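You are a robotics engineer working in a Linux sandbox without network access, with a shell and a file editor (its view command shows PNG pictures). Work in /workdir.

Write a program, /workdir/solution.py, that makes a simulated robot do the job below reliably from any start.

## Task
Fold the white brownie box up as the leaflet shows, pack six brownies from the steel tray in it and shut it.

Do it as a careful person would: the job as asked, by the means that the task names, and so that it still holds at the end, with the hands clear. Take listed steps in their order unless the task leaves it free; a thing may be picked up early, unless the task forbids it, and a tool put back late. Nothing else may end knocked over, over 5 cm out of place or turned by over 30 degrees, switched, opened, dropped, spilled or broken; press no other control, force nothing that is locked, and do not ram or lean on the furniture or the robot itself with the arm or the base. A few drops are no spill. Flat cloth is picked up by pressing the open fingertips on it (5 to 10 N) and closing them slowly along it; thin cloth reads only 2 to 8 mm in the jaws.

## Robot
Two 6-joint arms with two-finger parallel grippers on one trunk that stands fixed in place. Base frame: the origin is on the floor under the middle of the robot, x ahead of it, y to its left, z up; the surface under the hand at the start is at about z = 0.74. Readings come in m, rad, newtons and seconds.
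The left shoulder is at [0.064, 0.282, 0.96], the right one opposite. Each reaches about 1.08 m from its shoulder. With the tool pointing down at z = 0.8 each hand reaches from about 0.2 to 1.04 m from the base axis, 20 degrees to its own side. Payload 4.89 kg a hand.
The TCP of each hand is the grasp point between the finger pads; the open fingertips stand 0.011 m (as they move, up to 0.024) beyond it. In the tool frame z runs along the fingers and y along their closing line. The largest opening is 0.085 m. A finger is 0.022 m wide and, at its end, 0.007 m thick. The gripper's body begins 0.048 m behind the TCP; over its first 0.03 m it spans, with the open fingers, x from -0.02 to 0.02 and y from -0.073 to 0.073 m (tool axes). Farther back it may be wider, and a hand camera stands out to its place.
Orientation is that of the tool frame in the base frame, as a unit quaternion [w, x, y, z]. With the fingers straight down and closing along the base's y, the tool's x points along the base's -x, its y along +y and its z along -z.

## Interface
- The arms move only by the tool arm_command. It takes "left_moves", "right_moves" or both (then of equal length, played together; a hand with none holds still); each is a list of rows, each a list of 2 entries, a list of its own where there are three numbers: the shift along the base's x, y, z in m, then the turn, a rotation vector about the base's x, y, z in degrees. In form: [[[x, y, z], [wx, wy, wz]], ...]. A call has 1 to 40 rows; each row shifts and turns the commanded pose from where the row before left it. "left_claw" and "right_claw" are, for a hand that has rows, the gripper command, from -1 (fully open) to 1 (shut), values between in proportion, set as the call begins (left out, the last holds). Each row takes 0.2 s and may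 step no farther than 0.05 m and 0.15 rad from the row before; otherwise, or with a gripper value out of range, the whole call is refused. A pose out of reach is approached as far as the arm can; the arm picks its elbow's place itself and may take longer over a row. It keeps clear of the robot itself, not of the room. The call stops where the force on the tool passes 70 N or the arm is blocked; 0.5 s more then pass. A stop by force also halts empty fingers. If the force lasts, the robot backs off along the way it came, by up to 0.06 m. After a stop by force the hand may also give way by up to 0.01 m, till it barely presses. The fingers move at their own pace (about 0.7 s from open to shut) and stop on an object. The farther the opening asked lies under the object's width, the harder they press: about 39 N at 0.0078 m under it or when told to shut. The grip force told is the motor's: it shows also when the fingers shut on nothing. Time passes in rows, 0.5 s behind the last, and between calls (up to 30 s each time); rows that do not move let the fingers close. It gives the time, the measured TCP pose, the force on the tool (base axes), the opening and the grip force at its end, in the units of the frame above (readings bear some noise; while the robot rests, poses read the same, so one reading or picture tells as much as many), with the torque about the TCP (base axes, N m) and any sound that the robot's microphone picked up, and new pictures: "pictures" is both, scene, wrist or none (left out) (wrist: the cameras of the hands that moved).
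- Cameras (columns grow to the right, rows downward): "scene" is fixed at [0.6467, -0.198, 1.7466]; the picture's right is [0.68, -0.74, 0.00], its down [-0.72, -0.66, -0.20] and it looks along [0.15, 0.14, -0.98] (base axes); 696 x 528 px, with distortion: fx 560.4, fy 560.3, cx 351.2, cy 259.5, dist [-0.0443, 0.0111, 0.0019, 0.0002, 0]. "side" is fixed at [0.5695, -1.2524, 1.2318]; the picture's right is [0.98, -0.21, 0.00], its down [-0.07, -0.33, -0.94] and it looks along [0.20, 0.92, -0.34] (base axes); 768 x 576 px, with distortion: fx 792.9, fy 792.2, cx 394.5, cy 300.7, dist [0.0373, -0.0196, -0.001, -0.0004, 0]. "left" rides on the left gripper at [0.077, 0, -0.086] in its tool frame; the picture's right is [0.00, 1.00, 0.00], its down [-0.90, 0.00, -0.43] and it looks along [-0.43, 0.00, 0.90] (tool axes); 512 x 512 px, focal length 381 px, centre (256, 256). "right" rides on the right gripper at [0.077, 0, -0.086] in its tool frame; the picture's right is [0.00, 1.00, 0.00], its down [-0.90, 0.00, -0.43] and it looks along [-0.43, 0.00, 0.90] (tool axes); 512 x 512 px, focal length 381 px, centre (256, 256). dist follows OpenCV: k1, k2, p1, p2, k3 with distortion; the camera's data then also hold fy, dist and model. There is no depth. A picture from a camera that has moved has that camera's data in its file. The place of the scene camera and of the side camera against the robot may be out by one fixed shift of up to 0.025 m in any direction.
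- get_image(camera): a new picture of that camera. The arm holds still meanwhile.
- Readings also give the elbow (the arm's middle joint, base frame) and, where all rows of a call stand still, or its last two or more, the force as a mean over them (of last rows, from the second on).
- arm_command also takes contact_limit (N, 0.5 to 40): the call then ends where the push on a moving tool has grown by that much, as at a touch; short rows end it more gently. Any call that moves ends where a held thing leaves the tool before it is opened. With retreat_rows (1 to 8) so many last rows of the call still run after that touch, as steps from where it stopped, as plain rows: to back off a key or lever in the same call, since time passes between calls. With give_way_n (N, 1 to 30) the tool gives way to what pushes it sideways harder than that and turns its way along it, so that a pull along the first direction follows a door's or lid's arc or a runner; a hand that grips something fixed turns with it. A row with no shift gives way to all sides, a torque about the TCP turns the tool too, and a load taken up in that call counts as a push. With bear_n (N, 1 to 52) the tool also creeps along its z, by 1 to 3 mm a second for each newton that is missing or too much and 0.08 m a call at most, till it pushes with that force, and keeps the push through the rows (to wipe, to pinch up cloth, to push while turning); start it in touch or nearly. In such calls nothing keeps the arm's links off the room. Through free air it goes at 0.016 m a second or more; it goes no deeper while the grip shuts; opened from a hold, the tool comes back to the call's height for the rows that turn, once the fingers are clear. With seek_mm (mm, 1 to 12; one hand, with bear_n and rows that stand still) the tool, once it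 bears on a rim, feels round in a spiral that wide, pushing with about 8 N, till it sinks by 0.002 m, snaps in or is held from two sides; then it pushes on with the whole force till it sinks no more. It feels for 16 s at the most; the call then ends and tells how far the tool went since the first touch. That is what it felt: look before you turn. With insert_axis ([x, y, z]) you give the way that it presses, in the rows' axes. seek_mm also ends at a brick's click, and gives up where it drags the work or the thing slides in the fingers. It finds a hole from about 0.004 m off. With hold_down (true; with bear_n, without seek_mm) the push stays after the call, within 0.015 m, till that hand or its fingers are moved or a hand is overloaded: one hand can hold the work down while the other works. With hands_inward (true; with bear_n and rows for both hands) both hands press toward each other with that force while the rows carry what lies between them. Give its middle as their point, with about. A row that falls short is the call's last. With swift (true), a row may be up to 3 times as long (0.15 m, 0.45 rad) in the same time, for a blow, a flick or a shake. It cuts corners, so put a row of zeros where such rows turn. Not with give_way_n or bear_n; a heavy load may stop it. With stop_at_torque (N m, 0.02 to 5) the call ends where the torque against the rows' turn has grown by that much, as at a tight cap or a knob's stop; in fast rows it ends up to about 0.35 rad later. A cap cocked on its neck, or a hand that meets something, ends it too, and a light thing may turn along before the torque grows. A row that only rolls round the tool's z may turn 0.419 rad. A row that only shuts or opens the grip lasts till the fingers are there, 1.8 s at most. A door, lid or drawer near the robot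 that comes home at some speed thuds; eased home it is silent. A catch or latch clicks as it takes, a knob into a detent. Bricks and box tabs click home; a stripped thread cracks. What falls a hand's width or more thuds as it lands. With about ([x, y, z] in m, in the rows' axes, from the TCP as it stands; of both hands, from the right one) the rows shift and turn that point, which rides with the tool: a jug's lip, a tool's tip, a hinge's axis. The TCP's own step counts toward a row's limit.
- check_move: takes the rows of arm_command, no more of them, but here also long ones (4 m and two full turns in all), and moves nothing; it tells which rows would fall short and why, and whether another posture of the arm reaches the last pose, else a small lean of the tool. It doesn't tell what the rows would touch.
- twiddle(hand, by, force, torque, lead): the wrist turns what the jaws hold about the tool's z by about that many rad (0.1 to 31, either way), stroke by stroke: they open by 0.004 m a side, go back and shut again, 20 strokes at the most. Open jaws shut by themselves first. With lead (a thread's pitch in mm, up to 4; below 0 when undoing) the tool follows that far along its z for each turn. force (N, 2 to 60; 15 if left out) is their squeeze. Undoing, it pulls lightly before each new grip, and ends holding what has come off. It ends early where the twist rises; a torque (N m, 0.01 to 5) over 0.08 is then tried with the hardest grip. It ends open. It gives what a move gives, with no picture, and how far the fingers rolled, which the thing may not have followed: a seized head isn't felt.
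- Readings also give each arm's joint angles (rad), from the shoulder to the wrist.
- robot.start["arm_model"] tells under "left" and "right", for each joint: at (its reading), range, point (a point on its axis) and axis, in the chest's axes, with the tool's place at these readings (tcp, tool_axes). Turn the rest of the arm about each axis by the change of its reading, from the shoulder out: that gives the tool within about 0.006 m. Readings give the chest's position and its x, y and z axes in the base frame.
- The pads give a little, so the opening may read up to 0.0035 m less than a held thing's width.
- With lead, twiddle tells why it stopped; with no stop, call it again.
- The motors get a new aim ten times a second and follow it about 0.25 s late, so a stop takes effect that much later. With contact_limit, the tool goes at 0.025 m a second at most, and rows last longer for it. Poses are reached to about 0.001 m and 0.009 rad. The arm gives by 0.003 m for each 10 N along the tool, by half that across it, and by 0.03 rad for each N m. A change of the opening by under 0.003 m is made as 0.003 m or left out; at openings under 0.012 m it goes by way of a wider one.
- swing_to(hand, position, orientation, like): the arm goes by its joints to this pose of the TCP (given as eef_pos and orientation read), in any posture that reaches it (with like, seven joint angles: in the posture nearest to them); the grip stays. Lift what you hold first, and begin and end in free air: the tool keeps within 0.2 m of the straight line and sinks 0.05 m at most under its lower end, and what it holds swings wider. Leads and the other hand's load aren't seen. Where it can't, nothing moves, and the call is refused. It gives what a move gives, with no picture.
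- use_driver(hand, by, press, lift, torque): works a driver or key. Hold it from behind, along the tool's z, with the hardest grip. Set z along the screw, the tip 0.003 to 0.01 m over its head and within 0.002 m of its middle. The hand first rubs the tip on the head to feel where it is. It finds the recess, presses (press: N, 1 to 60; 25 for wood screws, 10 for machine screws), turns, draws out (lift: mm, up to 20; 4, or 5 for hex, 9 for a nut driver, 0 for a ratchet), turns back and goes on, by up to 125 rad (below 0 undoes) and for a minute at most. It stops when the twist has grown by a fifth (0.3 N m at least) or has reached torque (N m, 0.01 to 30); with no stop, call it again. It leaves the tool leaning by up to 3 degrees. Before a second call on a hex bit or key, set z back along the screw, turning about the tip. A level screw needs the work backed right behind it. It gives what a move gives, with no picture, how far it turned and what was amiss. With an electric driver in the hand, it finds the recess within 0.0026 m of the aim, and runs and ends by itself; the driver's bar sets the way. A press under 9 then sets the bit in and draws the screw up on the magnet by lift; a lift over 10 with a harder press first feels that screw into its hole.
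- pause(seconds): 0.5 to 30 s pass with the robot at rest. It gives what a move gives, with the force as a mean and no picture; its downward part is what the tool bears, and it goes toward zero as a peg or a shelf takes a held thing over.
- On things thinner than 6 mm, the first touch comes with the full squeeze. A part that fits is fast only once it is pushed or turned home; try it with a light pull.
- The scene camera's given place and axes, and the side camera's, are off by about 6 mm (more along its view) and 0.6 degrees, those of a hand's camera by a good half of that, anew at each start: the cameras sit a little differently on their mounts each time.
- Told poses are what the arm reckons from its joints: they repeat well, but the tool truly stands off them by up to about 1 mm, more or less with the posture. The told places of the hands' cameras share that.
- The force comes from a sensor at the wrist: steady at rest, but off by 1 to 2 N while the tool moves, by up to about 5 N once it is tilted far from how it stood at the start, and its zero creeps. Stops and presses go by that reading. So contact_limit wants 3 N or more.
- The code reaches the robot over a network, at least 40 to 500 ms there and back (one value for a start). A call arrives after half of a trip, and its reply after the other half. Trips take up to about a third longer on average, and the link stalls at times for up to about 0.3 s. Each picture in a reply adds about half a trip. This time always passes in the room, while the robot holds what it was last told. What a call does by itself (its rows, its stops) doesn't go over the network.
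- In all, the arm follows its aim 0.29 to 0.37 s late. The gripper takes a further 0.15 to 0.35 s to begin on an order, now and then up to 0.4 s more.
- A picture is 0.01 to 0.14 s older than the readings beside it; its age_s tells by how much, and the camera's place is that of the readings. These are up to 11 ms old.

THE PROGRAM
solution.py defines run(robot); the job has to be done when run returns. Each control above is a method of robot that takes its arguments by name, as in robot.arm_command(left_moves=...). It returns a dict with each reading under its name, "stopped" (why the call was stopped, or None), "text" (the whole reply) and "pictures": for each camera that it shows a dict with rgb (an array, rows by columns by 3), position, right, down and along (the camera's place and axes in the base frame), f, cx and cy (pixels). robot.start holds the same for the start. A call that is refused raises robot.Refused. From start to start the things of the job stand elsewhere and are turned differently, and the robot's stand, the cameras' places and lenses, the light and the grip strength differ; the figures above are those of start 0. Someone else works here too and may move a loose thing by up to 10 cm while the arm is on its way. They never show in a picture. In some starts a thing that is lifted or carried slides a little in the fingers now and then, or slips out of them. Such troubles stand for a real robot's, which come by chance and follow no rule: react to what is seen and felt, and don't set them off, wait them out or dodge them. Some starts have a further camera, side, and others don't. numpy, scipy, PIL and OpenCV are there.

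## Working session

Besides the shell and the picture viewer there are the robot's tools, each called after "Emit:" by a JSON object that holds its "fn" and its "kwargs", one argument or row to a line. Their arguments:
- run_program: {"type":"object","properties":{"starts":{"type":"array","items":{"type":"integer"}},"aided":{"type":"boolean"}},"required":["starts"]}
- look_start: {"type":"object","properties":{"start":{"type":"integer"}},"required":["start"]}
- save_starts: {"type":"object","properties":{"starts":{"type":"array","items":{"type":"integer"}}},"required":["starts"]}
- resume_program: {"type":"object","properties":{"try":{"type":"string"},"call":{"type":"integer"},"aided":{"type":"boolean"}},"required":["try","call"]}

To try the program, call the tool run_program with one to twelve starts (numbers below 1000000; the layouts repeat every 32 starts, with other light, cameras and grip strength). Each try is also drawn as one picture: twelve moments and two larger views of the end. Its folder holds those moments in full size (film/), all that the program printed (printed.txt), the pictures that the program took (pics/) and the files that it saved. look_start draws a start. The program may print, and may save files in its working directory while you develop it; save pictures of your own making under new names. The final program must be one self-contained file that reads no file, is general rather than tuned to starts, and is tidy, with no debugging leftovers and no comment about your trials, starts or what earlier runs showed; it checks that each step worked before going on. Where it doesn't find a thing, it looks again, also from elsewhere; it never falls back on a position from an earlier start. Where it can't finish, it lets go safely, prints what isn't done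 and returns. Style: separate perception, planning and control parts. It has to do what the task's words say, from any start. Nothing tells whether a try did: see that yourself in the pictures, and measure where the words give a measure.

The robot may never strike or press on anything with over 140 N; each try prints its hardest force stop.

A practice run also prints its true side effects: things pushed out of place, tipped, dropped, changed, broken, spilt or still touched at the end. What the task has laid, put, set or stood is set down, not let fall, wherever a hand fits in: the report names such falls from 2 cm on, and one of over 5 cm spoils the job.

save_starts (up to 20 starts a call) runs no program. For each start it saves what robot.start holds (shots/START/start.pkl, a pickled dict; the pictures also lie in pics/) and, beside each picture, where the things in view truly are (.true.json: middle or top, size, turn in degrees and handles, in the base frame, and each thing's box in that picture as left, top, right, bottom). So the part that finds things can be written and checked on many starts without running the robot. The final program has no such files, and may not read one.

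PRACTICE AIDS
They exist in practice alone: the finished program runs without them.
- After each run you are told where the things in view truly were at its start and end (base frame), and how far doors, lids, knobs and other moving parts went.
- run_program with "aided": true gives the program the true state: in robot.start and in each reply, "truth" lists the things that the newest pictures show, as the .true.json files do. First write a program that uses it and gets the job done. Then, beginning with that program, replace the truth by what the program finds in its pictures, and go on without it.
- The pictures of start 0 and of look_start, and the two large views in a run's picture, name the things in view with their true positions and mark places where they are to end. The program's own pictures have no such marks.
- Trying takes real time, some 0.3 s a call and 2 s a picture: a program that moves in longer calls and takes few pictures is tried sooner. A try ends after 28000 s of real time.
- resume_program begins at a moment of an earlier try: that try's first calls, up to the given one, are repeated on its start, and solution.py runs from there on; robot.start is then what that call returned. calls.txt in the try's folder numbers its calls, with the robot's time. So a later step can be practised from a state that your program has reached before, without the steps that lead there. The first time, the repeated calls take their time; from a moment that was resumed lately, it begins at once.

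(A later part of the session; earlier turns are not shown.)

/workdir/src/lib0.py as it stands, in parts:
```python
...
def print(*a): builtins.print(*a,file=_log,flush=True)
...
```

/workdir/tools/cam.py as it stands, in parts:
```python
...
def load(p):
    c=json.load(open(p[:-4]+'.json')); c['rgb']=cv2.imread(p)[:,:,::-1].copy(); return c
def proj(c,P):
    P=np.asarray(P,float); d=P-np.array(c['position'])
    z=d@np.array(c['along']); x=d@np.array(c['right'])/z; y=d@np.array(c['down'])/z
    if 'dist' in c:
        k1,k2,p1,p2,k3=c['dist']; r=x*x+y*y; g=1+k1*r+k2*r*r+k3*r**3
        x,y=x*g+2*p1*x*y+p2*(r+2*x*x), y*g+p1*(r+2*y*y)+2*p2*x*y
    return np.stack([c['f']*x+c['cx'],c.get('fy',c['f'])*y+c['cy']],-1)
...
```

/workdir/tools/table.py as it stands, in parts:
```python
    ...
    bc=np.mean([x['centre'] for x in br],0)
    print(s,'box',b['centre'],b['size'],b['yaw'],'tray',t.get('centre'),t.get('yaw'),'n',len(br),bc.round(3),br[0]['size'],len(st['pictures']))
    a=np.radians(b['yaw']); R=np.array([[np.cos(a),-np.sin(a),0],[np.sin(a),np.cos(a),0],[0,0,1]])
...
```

View /workdir/view/a.png

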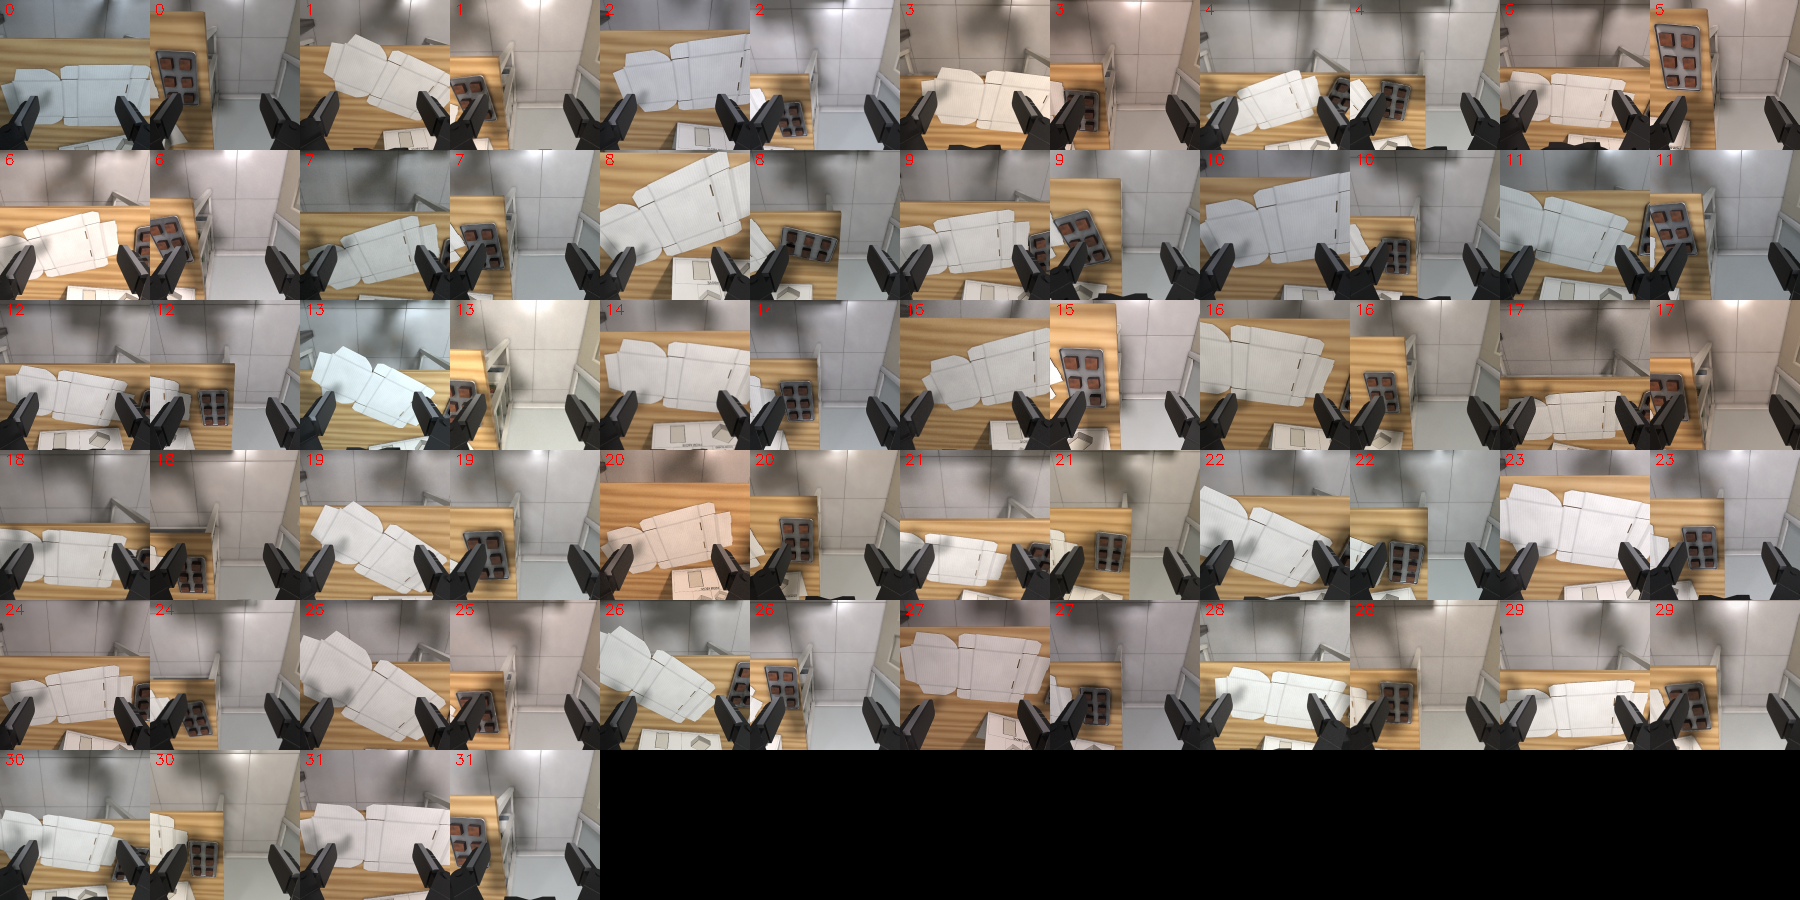

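View /workdir/view/b.png

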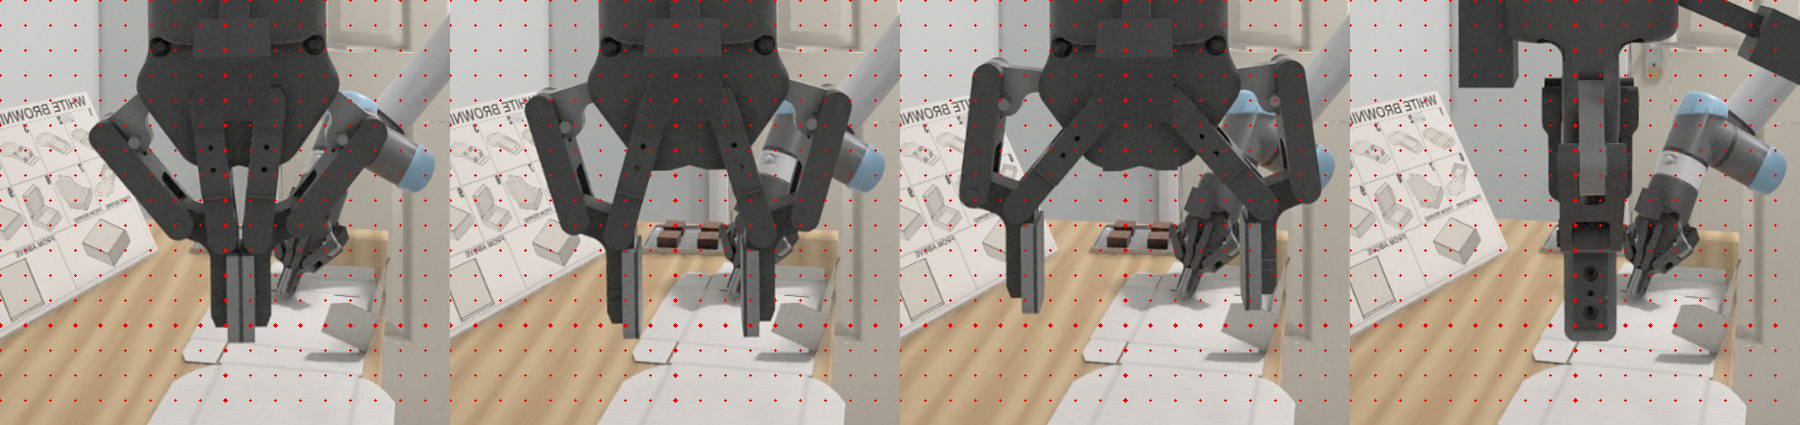

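```bash
cd /workdir; cat > src/a_model.py <<'E'
"""Fold a brownie box from its flat blank, pack six brownies in it and shut it.

The file has five parts: the models of box and robot, perception, planning, control, and the job.
Lengths are in metres and angles in degrees.

Box frame: the origin is on the table under the middle of the box's floor, v points to the front
wall, z up, and u = v x z to the far side wall (the near one faces the robot).
"""
from collections import namedtuple

import cv2
import numpy as np
from scipy.optimize import least_squares
from scipy.spatial.transform import Rotation

# ======================================================================================
# Models
# ======================================================================================

U, V, Z = np.eye(3)
HANDS = ("left", "right")


class Failure(Exception):
    """A step of the job could not be done."""


def vec(*values):
    return np.array(values, float)


def unit(vector):
    return vector / np.linalg.norm(vector, axis=-1, keepdims=True)


def sin(angle):
    return np.sin(np.radians(angle))


def cos(angle):
    return np.cos(np.radians(angle))


def tan(angle):
    return np.tan(np.radians(angle))


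def wrap(angle, period=360.0):
    return (angle + period / 2) % period - period / 2


def turn(axis, angle):
    return cv2.Rodrigues(np.radians(angle) * np.asarray(axis, float))[0]


class Pose:
    """A rigid placement; pose @ other maps another pose, or points, out of its frame."""

    def __init__(self, p=(0, 0, 0), R=np.eye(3)):
        self.p, self.R = np.array(p, float), np.array(R, float)

    @classmethod
    def flat(cls, x, y, z, yaw):
        return cls((x, y, z), turn(Z, yaw))

    @classmethod
    def about(cls, point, axis, angle):
        R = turn(axis, angle)
        return cls(point - R @ point, R)

    def __matmul__(self, other):
        if isinstance(other, Pose):
            return Pose(self.R @ other.p + self.p, self.R @ other.R)
        return np.asarray(other) @ self.R.T + self.p

    def inverse(self):
        return Pose(-self.R.T @ self.p, self.R.T)

    def shifted(self, by):
        return Pose(self.p + by, self.R)

    @property
    def yaw(self):
        return np.degrees(np.arctan2(self.R[1, 0], self.R[0, 0]))


TABLE_HEIGHT = 0.74      # nominal; the hands feel for the true one
CARD = 0.0028            # thickness of the board
SIDE_U = 0.0865          # crease of a side wall
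SIDE_HEIGHT = 0.0522
EAR_V = 0.0883           # crease of an ear
WALL_V = 0.0917          # creases of the front wall and the back wall
WALL_HEIGHT = 0.053
WALL_TOP = 0.0068        # strip between the front wall and the inner wall
INNER_HEIGHT = 0.0502
LID_LENGTH = 0.173
WING_U = 0.082           # crease of a lid wing
FLAP_HEIGHT = 0.0427
BROWNIE = vec(0.036, 0.036, 0.019)
TRAY_FLOOR = 0.004
SIGN = {"near": -1, "far": 1}

# An outline runs round the panel in the flat blank; "cut" tells which of its edges are free.
Panel = namedtuple("Panel", "parent pivot axis outline cut")


def make_panels():
    def panel(parent, pivot, outward, outline, creases=(0,)):
        cut = [k not in creases for k in range(len(outline))]
        return Panel(parent, vec(*pivot, CARD / 2), np.cross(outward, Z), np.array(outline), cut)

    def strip(half, v0, v1, end_half=None):
        end_half = end_half or half
        return [(-half, v0), (half, v0), (end_half, v1), (-end_half, v1)]

    top = WALL_V + WALL_HEIGHT
    inner, end, tip = top + WALL_TOP, top + WALL_TOP + INNER_HEIGHT, top + LID_LENGTH
    tab = [(0.0805, end), (0.065, end), (0.062, end + 0.003), (0.033, end + 0.003), (0.030, end)]
    panels = {
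        "floor": panel(None, (0, 0), V, strip(SIDE_U, -WALL_V, WALL_V), range(4)),
        "front wall": panel("floor", (0, WALL_V), V, strip(0.0875, WALL_V, top), (0, 2)),
        "wall top": panel("front wall", (0, top), V, strip(0.083, top, inner), (0, 2)),
        "inner wall": panel("wall top", (0, inner), V, [(-0.083, inner), (0.083, inner)]
                            + tab + [(-u, v) for u, v in tab[::-1]]),
        "back wall": panel("floor", (0, -WALL_V), -V, strip(SIDE_U, -WALL_V, -top), (0, 2)),
        "lid": panel("back wall", (0, -top), -V, strip(WING_U, -top, -tip), range(4)),
        "flap": panel("lid", (0, -tip), -V, strip(0.077, -tip, -tip - FLAP_HEIGHT, 0.0655)),
    }
    rim = SIDE_U + SIDE_HEIGHT
    side = [(SIDE_U, -EAR_V), (SIDE_U, EAR_V), (rim, EAR_V), (rim, -EAR_V)]
    ear = [(0.0888, EAR_V), (0.137, EAR_V), (0.137, 0.127), (0.127, 0.147), (0.0888, 0.147)]
    wing = [(WING_U, -0.3085), (WING_U, -0.150), (0.090, -0.1515), (0.099, -0.157),
            (0.106, -0.164), (0.117, -0.180), (0.1265, -0.199), (0.1265, -0.292)]
    for name, s in SIGN.items():
        panels[f"{name} side"] = panel("floor", (s * SIDE_U, 0), s * U, side * vec(s, 1), (0, 1, 3))
        panels[f"{name} wing"] = panel("lid", (s * WING_U, 0), s * U, wing * vec(s, 1))
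        for place, e in (("front", 1), ("back", -1)):
            panels[f"{name} {place} ear"] = panel(f"{name} side", (0, e * EAR_V), e * V,
                                                  ear * vec(s, e))
    return panels


PANELS = make_panels()


def panel_poses(folds):
    """For each panel, the pose that takes it from the flat blank to the folded box."""
    poses = {None: Pose()}
    for name, panel in PANELS.items():
        poses[name] = poses[panel.parent] @ Pose.about(panel.pivot, panel.axis, folds.get(name, 0))
    return poses


def carried_by(name):
    """The panel and all that hang on it."""
    names = [name]
    for other, panel in PANELS.items():
        if panel.parent in names:
            names.append(other)
    return names


MAX_OPENING = 0.085
FINGER_HALF_WIDTH = 0.011
FINGER_END = 0.007       # thickness of a finger at its end
FINGER_BACK = 0.013      # and from 6 mm behind its end on


def tip_length(opening):
    """How far the fingertips stand beyond the TCP; the fingers swing on links."""
    return np.sqrt(0.057 ** 2 - (opening / 2 - 0.006) ** 2) - 0.0328


class Arm:
    """The link lengths of one arm, to tell what it reaches."""

    def __init__(self, start, hand):
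        model = start["arm_model"][hand]
        points, across = np.array(model["point"]), np.array(model["axis"][1])
        in_plane = points - np.outer(points @ across, across)
        self.shoulder = points[0] + start["chest position"]
        self.length = sum(np.linalg.norm(in_plane[b] - in_plane[a]) for a, b in ((1, 3), (3, 4)))
        self.offset = (points[5] - points[0]) @ across
        self.link = abs((points[6] - points[5]) @ model["axis"][5])
        self.tool = abs((model["tcp"] - points[5]) @ model["axis"][6])

    def spare(self, pose):
        """How much farther the arm could stretch when its TCP is at this pose."""
        wrist = pose.p - self.tool * pose.R[:, 2] - self.shoulder
        pan = np.arctan2(wrist[1], wrist[0]) - np.arcsin(self.offset / np.hypot(*wrist[:2]))
        across = vec(-np.sin(pan), np.cos(pan), 0)
        joint = wrist - self.offset * across - self.link * unit(np.cross(pose.R[:, 2], across))
        return self.length - np.linalg.norm(joint)


E
cat > src/b_see.py <<'E'
# ======================================================================================
# Perception
# ======================================================================================

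class View:
    """A picture of a hand camera. The mount (a shift and a turn) corrects its told place."""

    def __init__(self, picture, hand, opening, mount):
        self.hand, self.rgb, self.f = hand, np.asarray(picture["rgb"]), picture["f"]
        self.centre = vec(picture["cx"], picture["cy"]) - 0.5
        self.told = Pose(picture["position"],
                         np.column_stack([picture[k] for k in ("right", "down", "along")]))
        self.set_mount(mount)
        smooth = cv2.GaussianBlur(self.rgb.astype(np.float32), (0, 0), 0.6)
        self.log = np.log(smooth + 12)
        # Card, wood and the brown cut edges differ most in blue.
        self.blue = np.ascontiguousarray(self.log[..., 2])
        self.clear = self.outside_fingers(opening)

    def set_mount(self, mount):
        self.pose = self.told @ Pose(mount[:3], turn(mount[3:], 1))

    def outside_fingers(self, opening):
        """A mask that is 0 where the hand's own fingers fill the picture."""
        camera = Pose((0.077, 0, -0.086), [[0, -0.903, -0.43], [1, 0, 0], [0, -0.43, 0.903]])
        mask = np.ones(self.rgb.shape[:2], np.float32)
        tip, inner = tip_length(opening), opening / 2 - 0.004
        parts = (((tip + 0.005, inner, inner + 0.021), (tip - 0.04, inner, inner + 0.021)),
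                 ((tip - 0.036, inner, inner + 0.04), (-0.075, 0, 0.075)))
        for s in (-1, 1):
            for part in parts:
                corners = [(x, s * y, z) for z, *ys in part for y in ys for x in (-0.02, 0.018)]
                local = camera.inverse() @ corners
                pixels = self.f * local[:, :2] / local[:, 2:] + self.centre
                cv2.fillConvexPoly(mask, cv2.convexHull(pixels.astype(np.int32)), 0)
        return mask

    def project(self, points):
        local = (points - self.pose.p) @ self.pose.R
        return self.f * local[..., :2] / np.maximum(local[..., 2:], 0.01) + self.centre

    def on_level(self, pixels, z):
        """Where the rays through these pixels meet the level z."""
        flat = (np.asarray(pixels, float) - self.centre) / self.f
        rays = np.concatenate([flat, np.ones_like(flat[..., :1])], -1) @ self.pose.R.T
        return self.pose.p + rays * (z - self.pose.p[2]) / rays[..., 2:]

    def sample(self, image, pixels):
        """The image's values at these pixels; nan outside the picture or on the fingers."""
        if not pixels.size:
            return np.zeros(pixels.shape[:-1])
        grid = pixels.reshape(-1, pixels.shape[-2], 2).astype(np.float32)
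        values = cv2.remap(image, grid, None, cv2.INTER_LINEAR)
        values[cv2.remap(self.clear, grid, None, cv2.INTER_LINEAR) < 0.99] = np.nan
        return values.reshape(pixels.shape[:-1])


def inside_outline(points, outline):
    a, b = outline, np.roll(outline, -1, 0)
    x, y = points[:, :1], points[:, 1:2]
    spans = (a[:, 1] > y) != (b[:, 1] > y)
    crossing = a[:, 0] + (y - a[:, 1]) * (b[:, 0] - a[:, 0]) / (b[:, 1] - a[:, 1] + 1e-12)
    return (spans & (x < crossing)).sum(1) % 2 == 1


def rim_of(panel, spacing=0.005):
    """Points round a flat panel, the outward direction at each, and whether the edge is cut."""
    points, outward, cut = [], [], []
    for a, b, is_cut in zip(panel.outline, np.roll(panel.outline, -1, 0), panel.cut):
        count = int(np.linalg.norm(b - a) / spacing)
        normal = np.cross(unit(vec(*(b - a), 0)), Z)
        if inside_outline(((a + b) / 2 + 0.0005 * normal[:2])[None], panel.outline)[0]:
            normal = -normal
        points += [vec(*(a + (b - a) * (k + 0.5) / count), CARD / 2) for k in range(count)]
        outward += [normal] * count
        cut += [is_cut] * count
    return np.array(points), np.array(outward), np.array(cut)


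RIMS = {name: rim_of(panel) for name, panel in PANELS.items()}


def first_card(eye, targets, poses):
    """How far from the eye the line to each target first meets a panel (inf where it doesn't)."""
    nearest = np.full(len(targets), np.inf)
    rays = unit(targets - eye)
    for name, panel in PANELS.items():
        origin, along = poses[name].inverse() @ eye, rays @ poses[name].R
        distance = (CARD / 2 - origin[2]) / (along[:, 2] + 1e-12)
        hit = inside_outline(origin + along * distance[:, None], panel.outline) & (distance > 0)
        nearest[hit] = np.minimum(nearest, distance)[hit]
    return nearest


def visible_edges(folds, eye, names=PANELS):
    """Where white faces end, as seen from the eye: points, and directions across the edge."""
    poses = panel_poses(folds)
    parts = []
    for name in names:
        (points, outward, cut), pose = RIMS[name], poses[name]
        points, outward, normal = pose @ points, outward @ pose.R.T, pose.R[:, 2]
        rays = unit(points - eye)
        facing = rays @ normal
        across = unit(np.cross(rays, np.cross(outward, normal)))
        across *= np.sign((across * outward).sum(1, keepdims=True))
        points = points - np.outer(np.sign(facing), normal) * CARD / 2
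        dark = cut & ((rays * outward).sum(1) < -0.3)
        wide = np.abs(facing) > 0.12
        parts.append((points[wide], across[wide], dark[wide]))
    points, across, dark = (np.concatenate(column) for column in zip(*parts))
    in_sight = first_card(eye, points, poses) > np.linalg.norm(points - eye, axis=1) - 0.004
    against_room = np.isinf(first_card(eye, points + 0.004 * across, poses))
    keep = in_sight & (dark | against_room)
    return points[keep], across[keep]


def edge_contrast(view, points, across, reach=1.5):
    """How much darker the picture gets across each edge point, from -1 to 1 (nan: unseen)."""
    pixels = view.project(points)
    normals = unit(view.project(points + 0.001 * across) - pixels)
    drop = (view.sample(view.blue, pixels - reach * normals)
            - view.sample(view.blue, pixels + reach * normals))
    return np.clip(drop / 0.25, -1, 1)


def box_match(view, box, folds):
    """The share of the box's expected edges that the picture shows."""
    points, across = visible_edges(folds, box.inverse() @ view.pose.p)
    contrast = edge_contrast(view, box @ points, across @ box.R.T, 2.0)
    seen = contrast[np.isfinite(contrast)]
    return np.sum(seen > 0.4) / max(len(seen), 50)


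def search_box(view, box, folds, span, yaw_span, step):
    """The placement within the spans round a guess that fits the picture best."""
    points, across = visible_edges(folds, box.inverse() @ view.pose.p)
    pick = np.linspace(0, len(points) - 1, 110).astype(int)
    pairs = np.stack([points[pick] - step * across[pick], points[pick] + step * across[pick]])
    blur = 0.4 * step * view.f / np.linalg.norm(view.pose.p - box.p)
    image = cv2.GaussianBlur(view.blue, (0, 0), blur)
    ticks = np.arange(-span, span + 1e-6, step)
    shifts = np.array([(x, y, 0) for x in ticks for y in ticks if np.hypot(x, y) <= span + 1e-6])
    best = (-np.inf, box)
    for yaw in np.linspace(-yaw_span, yaw_span, 2 * int(yaw_span / (330 * step)) + 3):
        turned = Pose.flat(*box.p, box.yaw + yaw)
        inner, outer = (view.sample(image, view.project(side + shifts[:, None]))
                        for side in turned @ pairs)
        score = np.nansum(np.clip(inner - outer, -0.3, 0.3), 1)
        if score.max() > best[0]:
            best = (score.max(), turned.shifted(shifts[score.argmax()]))
    return best[1]


def locate_edges(view, image, points, across, reach, least=0.04):
    """Matches edge points with the steepest fall in the image nearby: points, pixels, normals."""
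    pixels = view.project(points)
    normals = unit(view.project(points + 0.001 * across) - pixels)
    offsets = np.arange(-reach - 1, reach + 1.01, 0.25)
    profile = view.sample(image, pixels[:, None] + offsets[:, None] * normals[:, None])
    whole = np.isfinite(profile).all(1)
    fall = np.nan_to_num(profile[:, :-4] - profile[:, 4:])
    offsets = offsets[2:-2]
    peak = (fall * (1 - 0.3 * (offsets / reach) ** 2)).argmax(1)
    height = fall[np.arange(len(peak)), peak]
    weight = np.maximum(fall - height[:, None] / 2, 0) * (abs(offsets - offsets[peak, None]) < 1.6)
    found = (weight @ offsets) / (weight.sum(1) + 1e-9)
    keep = whole & (height > least) & (abs(found) < reach)
    return points[keep], (pixels + found[:, None] * normals)[keep], normals[keep]


def fit_box(views, box, folds, mounts=None, reaches=(6, 3, 2)):
    """Refines the box's place on its edges. Given mounts (by hand) are refined too, in place."""
    hands = sorted({view.hand for view in views}) if mounts else []
    usual = np.tile([0.003] * 3 + [0.3] * 3, len(hands))
    state = np.concatenate([box.p[:2], [box.yaw]] + [mounts[hand] for hand in hands])
    table = box.p[2]

    def apply(values):
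        for k, hand in enumerate(hands):
            mounts[hand] = values[3 + 6 * k:9 + 6 * k].copy()
        for view in views if hands else ():
            view.set_mount(mounts[view.hand])
        return Pose.flat(values[0], values[1], table, values[2])

    def misfit(values, matches):
        placed = apply(values)
        errors = [((view.project(placed @ points) - pixels) * normals).sum(1)
                  for view, points, pixels, normals in matches]
        return np.concatenate(errors + [0.6 * values[3:] / usual])

    for reach in reaches:
        matches = []
        for view in views:
            points, across = visible_edges(folds, box.inverse() @ view.pose.p)
            image = np.exp(view.blue - np.percentile(view.blue[::4, ::4], 90))
            points, pixels, normals = locate_edges(view, image, box @ points, across @ box.R.T, reach)
            matches.append((view, box.inverse() @ points, pixels, normals))
        if sum(len(match[1]) for match in matches) < 20:
            break
        state = least_squares(misfit, state, args=(matches,), loss="cauchy", f_scale=reach / 3,
                              x_scale=np.r_[0.003, 0.003, 1, usual], max_nfev=15).x
        box = apply(state)
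    return box


def measure_fold(views, box, folds, name, low, high):
    """The angle of one crease that fits the pictures best, and the share of edges that agree."""
    def agreement(angle):
        values = []
        for view in views:
            points, across = visible_edges({**folds, name: angle}, box.inverse() @ view.pose.p,
                                           carried_by(name))
            values.append(edge_contrast(view, box @ points, across @ box.R.T))
        values = np.concatenate(values)
        return np.nansum(values) / (np.isfinite(values).sum() + 6)

    coarse = max(np.arange(low, high + 0.1, 2.5), key=agreement)
    score, angle = max((agreement(a), a) for a in coarse + np.arange(-1.6, 1.7, 0.8))
    return angle, score


def find_table_edge(view, box):
    """The x of the table's near edge, where the wood's colour ends; None if it isn't seen."""
    xs = np.arange(0.45, view.pose.p[0], 0.001)
    ys = box.p[1] + np.arange(-0.35, 0.2, 0.004)
    grid = np.stack(np.broadcast_arrays(xs[:, None], ys, box.p[2]), -1)
    warmth = view.sample(view.log[..., 0] - view.log[..., 2], view.project(grid))
    for shift in (-0.008, 0.008):
        local = box.inverse() @ (grid.reshape(-1, 3) + shift * U)
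        for panel in PANELS.values():
            warmth[inside_outline(local, panel.outline).reshape(warmth.shape)] = np.nan
    rise = warmth[4:] - warmth[:-4]
    score = np.nansum(np.minimum(rise, 0.6), 1) / np.maximum(np.isfinite(rise).sum(1), 25)
    return xs[score.argmax() + 2] if score.max() > 0.12 else None


E
cat > tools/t_find.py <<'E'
import sys,pickle,json,time
exec(open('/workdir/src/a_model.py').read()+open('/workdir/src/b_see.py').read())
def draw(view,box,folds,k=2):
    im=cv2.resize((view.rgb*(0.6+0.4*view.clear[...,None])+(1-view.clear[...,None])*[0,0,60]).astype(np.uint8)[:,:,::-1],None,fx=k,fy=k,interpolation=cv2.INTER_CUBIC)
    P,A=visible_edges(folds,box.inverse()@view.pose.p)
    c=edge_contrast(view,box@P,A@box.R.T,2)
    for p,x in zip(view.project(box@P),c): cv2.circle(im,tuple(np.round((p+.5)*k-.5).astype(int).tolist()),1,(0,200,0) if x>0.4 else (0,0,255),-1)
    return im
if __name__=='__main__':
  for s in range(32):
    st=pickle.load(open(f'/workdir/shots/{s}/start.pkl','rb'))
    b=json.load(open(f'/workdir/shots/{s}/pics/000_scene.true.json'))['things'][0]
    t=time.time()
    v=View(st['pictures']['right'],'right',0.085,np.zeros(6))
    box=search_box(v,Pose.flat(0.8,-0.15,0.74,0),{},0.24,60,0.012)
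    t1=time.time()
    box=search_box(v,box,{},0.016,4,0.004)
    box=fit_box([v],box,{})
    print(s,np.round(1000*(box.p-b['centre'])[:2],1),round(wrap(box.yaw-b['yaw']-180),1),'%.2f'%box_match(v,box,{}),'%.1f %.1f'%(t1-t,time.time()-t1),end=' | ')
    if s==4: cv2.imwrite('/workdir/view/a.png',draw(v,box,{}))
  a=Arm(st,'left'); print(a.__dict__, a.spare(Pose([0.9,0.3,0.76],np.diag([-1,1,-1]))))
  a=Arm(st,'right'); print(a.__dict__, a.spare(Pose([0.9744,-0.0638,1.0081],turn(V,-25)@np.diag([-1,1,-1]))))
E
python3 tools/t_find.py
```

```text
0 [4.8 0.1] -0.5 0.95 0.6 0.0 | 1 [-2.6  0.2] -0.2 0.96 0.5 0.0 | 2 [-1.1 -0.3] 0.4 0.90 0.5 0.0 | 3 [-5.7 -4. ] 0.4 0.97 0.4 0.0 | 4 [0.9 4.5] 0.1 0.87 0.5 0.0 | 5 [-5.9 -1.1] 0.2 0.99 0.4 0.0 | 6 [-0.2  1.8] 0.4 0.55 0.4 0.0 | 7 [2.4 1.6] 0.1 0.82 0.4 0.0 | 8 [ 2.6 -5.2] -0.5 0.98 0.4 0.0 | 9 [ 2.1 -8.3] -0.2 0.62 0.4 0.0 | 10 [-2.3 -4.1] 0.1 0.60 0.4 0.0 | 11 [ 2.9 -3.4] 0.7 0.50 0.4 0.0 | 12 [ 1.1 -0.6] -0.4 0.92 0.4 0.0 | 13 [-4.3 -3.7] -0.4 0.96 0.4 0.0 | 14 [-5.5  0.4] 0.2 0.93 0.4 0.0 | 15 [-2.4 -4.3] -0.3 0.86 0.4 0.0 | 16 [-0.9 -1.7] -0.5 0.96 0.4 0.0 | 17 [3.5 0.6] 1.0 0.62 0.4 0.0 | 18 [-1.  -5.7] -0.5 0.90 0.4 0.0 | 19 [ 1.4 -6.5] -0.9 0.81 0.4 0.0 | 20 [-1.2 -7.1] -0.3 0.93 0.4 0.0 | 21 [ 3.9 -2.2] 0.1 0.86 0.4 0.0 | 22 [-2.7 -6.7] -1.1 0.90 0.4 0.0 | 23 [-5.6  1.6] 0.2 0.89 0.4 0.0 | 24 [ 4.2 -4.9] 0.1 0.83 0.4 0.0 | 25 [  3.7 -12. ] -1.1 0.54 0.4 0.0 | 26 [ 3.1 -2.4] 0.3 0.86 0.3 0.0 | 27 [ 2.7 -6.6] 0.5 0.47 0.4 0.0 | 28 [-1.2 -8.6] -0.1 0.99 0.4 0.0 | 29 [ 0.4 -3. ] 0.0 0.97 0.4 0.0 | 30 [-5.6  2.4] -0.1 0.92 0.4 0.0 | 31 [-1.4 -2.5] -0.7 1.00 0.4 0.0 | {'shoulder': array([0.0597, 0.4199, 0.9601]), 'length': np.float64(0.8170673974566984), 'offset': np.float64(-0.13396916999999997), 'link': np.float64(0.10000696000000006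), 'tool': np.float64(0.24211089)} 0.07770781382053193
{'shoulder': array([ 0.0597, -0.4201,  0.9601]), 'length': np.float64(0.8169558026095891), 'offset': np.float64(0.13398954), 'link': np.float64(0.09997290999999997), 'tool': np.float64(0.2420972)} -0.0007528791066385709
```

View /workdir/view/a.png

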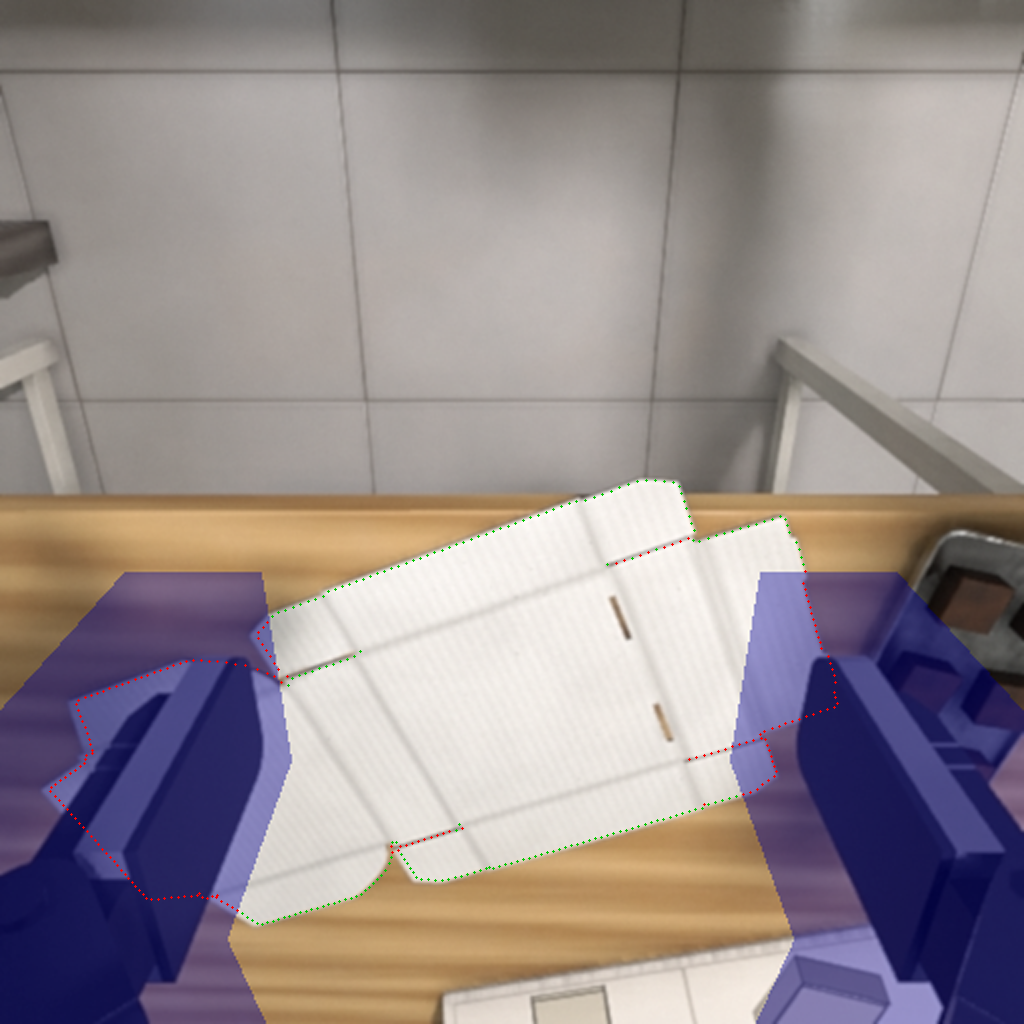

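```bash
cd /workdir; ls; ls runs; cat src/a_model.py
```

```text
pics
runs
shots
solution.py
src
start0
tools
view
003_start0
004_start0
005_start0
006_start0
007_start0
008_start0
009_start0
010_start0
011_start0
"""Fold a brownie box from its flat blank, pack six brownies in it and shut it.

The file has five parts: the models of box and robot, perception, planning, control, and the job.
Lengths are in metres and angles in degrees.

Box frame: the origin is on the table under the middle of the box's floor, v points to the front
wall, z up, and u = v x z to the far side wall (the near one faces the robot).
"""
from collections import namedtuple

import cv2
import numpy as np
from scipy.optimize import least_squares
from scipy.spatial.transform import Rotation

# ======================================================================================
# Models
# ======================================================================================

U, V, Z = np.eye(3)
HANDS = ("left", "right")


class Failure(Exception):
    """A step of the job could not be done."""


def vec(*values):
    return np.array(values, float)


def unit(vector):
    return vector / np.linalg.norm(vector, axis=-1, keepdims=True)


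def sin(angle):
    return np.sin(np.radians(angle))


def cos(angle):
    return np.cos(np.radians(angle))


def tan(angle):
    return np.tan(np.radians(angle))


def wrap(angle, period=360.0):
    return (angle + period / 2) % period - period / 2


def turn(axis, angle):
    return cv2.Rodrigues(np.radians(angle) * np.asarray(axis, float))[0]


class Pose:
    """A rigid placement; pose @ other maps another pose, or points, out of its frame."""

    def __init__(self, p=(0, 0, 0), R=np.eye(3)):
        self.p, self.R = np.array(p, float), np.array(R, float)

    @classmethod
    def flat(cls, x, y, z, yaw):
        return cls((x, y, z), turn(Z, yaw))

    @classmethod
    def about(cls, point, axis, angle):
        R = turn(axis, angle)
        return cls(point - R @ point, R)

    def __matmul__(self, other):
        if isinstance(other, Pose):
            return Pose(self.R @ other.p + self.p, self.R @ other.R)
        return np.asarray(other) @ self.R.T + self.p

    def inverse(self):
        return Pose(-self.R.T @ self.p, self.R.T)

    def shifted(self, by):
        return Pose(self.p + by, self.R)

    @property
    def yaw(self):
        return np.degrees(np.arctan2(self.R[1, 0], self.R[0, 0]))


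TABLE_HEIGHT = 0.74      # nominal; the hands feel for the true one
CARD = 0.0028            # thickness of the board
SIDE_U = 0.0865          # crease of a side wall
SIDE_HEIGHT = 0.0522
EAR_V = 0.0883           # crease of an ear
WALL_V = 0.0917          # creases of the front wall and the back wall
WALL_HEIGHT = 0.053
WALL_TOP = 0.0068        # strip between the front wall and the inner wall
INNER_HEIGHT = 0.0502
LID_LENGTH = 0.173
WING_U = 0.082           # crease of a lid wing
FLAP_HEIGHT = 0.0427
BROWNIE = vec(0.036, 0.036, 0.019)
TRAY_FLOOR = 0.004
SIGN = {"near": -1, "far": 1}

# An outline runs round the panel in the flat blank; "cut" tells which of its edges are free.
Panel = namedtuple("Panel", "parent pivot axis outline cut")


def make_panels():
    def panel(parent, pivot, outward, outline, creases=(0,)):
        cut = [k not in creases for k in range(len(outline))]
        return Panel(parent, vec(*pivot, CARD / 2), np.cross(outward, Z), np.array(outline), cut)

    def strip(half, v0, v1, end_half=None):
        end_half = end_half or half
        return [(-half, v0), (half, v0), (end_half, v1), (-end_half, v1)]

    top = WALL_V + WALL_HEIGHT
    inner, end, tip = top + WALL_TOP, top + WALL_TOP + INNER_HEIGHT, top + LID_LENGTH
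    tab = [(0.0805, end), (0.065, end), (0.062, end + 0.003), (0.033, end + 0.003), (0.030, end)]
    panels = {
        "floor": panel(None, (0, 0), V, strip(SIDE_U, -WALL_V, WALL_V), range(4)),
        "front wall": panel("floor", (0, WALL_V), V, strip(0.0875, WALL_V, top), (0, 2)),
        "wall top": panel("front wall", (0, top), V, strip(0.083, top, inner), (0, 2)),
        "inner wall": panel("wall top", (0, inner), V, [(-0.083, inner), (0.083, inner)]
                            + tab + [(-u, v) for u, v in tab[::-1]]),
        "back wall": panel("floor", (0, -WALL_V), -V, strip(SIDE_U, -WALL_V, -top), (0, 2)),
        "lid": panel("back wall", (0, -top), -V, strip(WING_U, -top, -tip), range(4)),
        "flap": panel("lid", (0, -tip), -V, strip(0.077, -tip, -tip - FLAP_HEIGHT, 0.0655)),
    }
    rim = SIDE_U + SIDE_HEIGHT
    side = [(SIDE_U, -EAR_V), (SIDE_U, EAR_V), (rim, EAR_V), (rim, -EAR_V)]
    ear = [(0.0888, EAR_V), (0.137, EAR_V), (0.137, 0.127), (0.127, 0.147), (0.0888, 0.147)]
    wing = [(WING_U, -0.3085), (WING_U, -0.150), (0.090, -0.1515), (0.099, -0.157),
            (0.106, -0.164), (0.117, -0.180), (0.1265, -0.199), (0.1265, -0.292)]
    for name, s in SIGN.items():
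        panels[f"{name} side"] = panel("floor", (s * SIDE_U, 0), s * U, side * vec(s, 1), (0, 1, 3))
        panels[f"{name} wing"] = panel("lid", (s * WING_U, 0), s * U, wing * vec(s, 1))
        for place, e in (("front", 1), ("back", -1)):
            panels[f"{name} {place} ear"] = panel(f"{name} side", (0, e * EAR_V), e * V,
                                                  ear * vec(s, e))
    return panels


PANELS = make_panels()


def panel_poses(folds):
    """For each panel, the pose that takes it from the flat blank to the folded box."""
    poses = {None: Pose()}
    for name, panel in PANELS.items():
        poses[name] = poses[panel.parent] @ Pose.about(panel.pivot, panel.axis, folds.get(name, 0))
    return poses


def carried_by(name):
    """The panel and all that hang on it."""
    names = [name]
    for other, panel in PANELS.items():
        if panel.parent in names:
            names.append(other)
    return names


MAX_OPENING = 0.085
FINGER_HALF_WIDTH = 0.011
FINGER_END = 0.007       # thickness of a finger at its end
FINGER_BACK = 0.013      # and from 6 mm behind its end on


def tip_length(opening):
    """How far the fingertips stand beyond the TCP; the fingers swing on links."""
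    return np.sqrt(0.057 ** 2 - (opening / 2 - 0.006) ** 2) - 0.0328


class Arm:
    """The link lengths of one arm, to tell what it reaches."""

    def __init__(self, start, hand):
        model = start["arm_model"][hand]
        points, across = np.array(model["point"]), np.array(model["axis"][1])
        in_plane = points - np.outer(points @ across, across)
        self.shoulder = points[0] + start["chest position"]
        self.length = sum(np.linalg.norm(in_plane[b] - in_plane[a]) for a, b in ((1, 3), (3, 4)))
        self.offset = (points[5] - points[0]) @ across
        self.link = abs((points[6] - points[5]) @ model["axis"][5])
        self.tool = abs((model["tcp"] - points[5]) @ model["axis"][6])

    def spare(self, pose):
        """How much farther the arm could stretch when its TCP is at this pose."""
        wrist = pose.p - self.tool * pose.R[:, 2] - self.shoulder
        pan = np.arctan2(wrist[1], wrist[0]) - np.arcsin(self.offset / np.hypot(*wrist[:2]))
        across = vec(-np.sin(pan), np.cos(pan), 0)
        joint = wrist - self.offset * across - self.link * unit(np.cross(pose.R[:, 2], across))
        return self.length - np.linalg.norm(joint)
```

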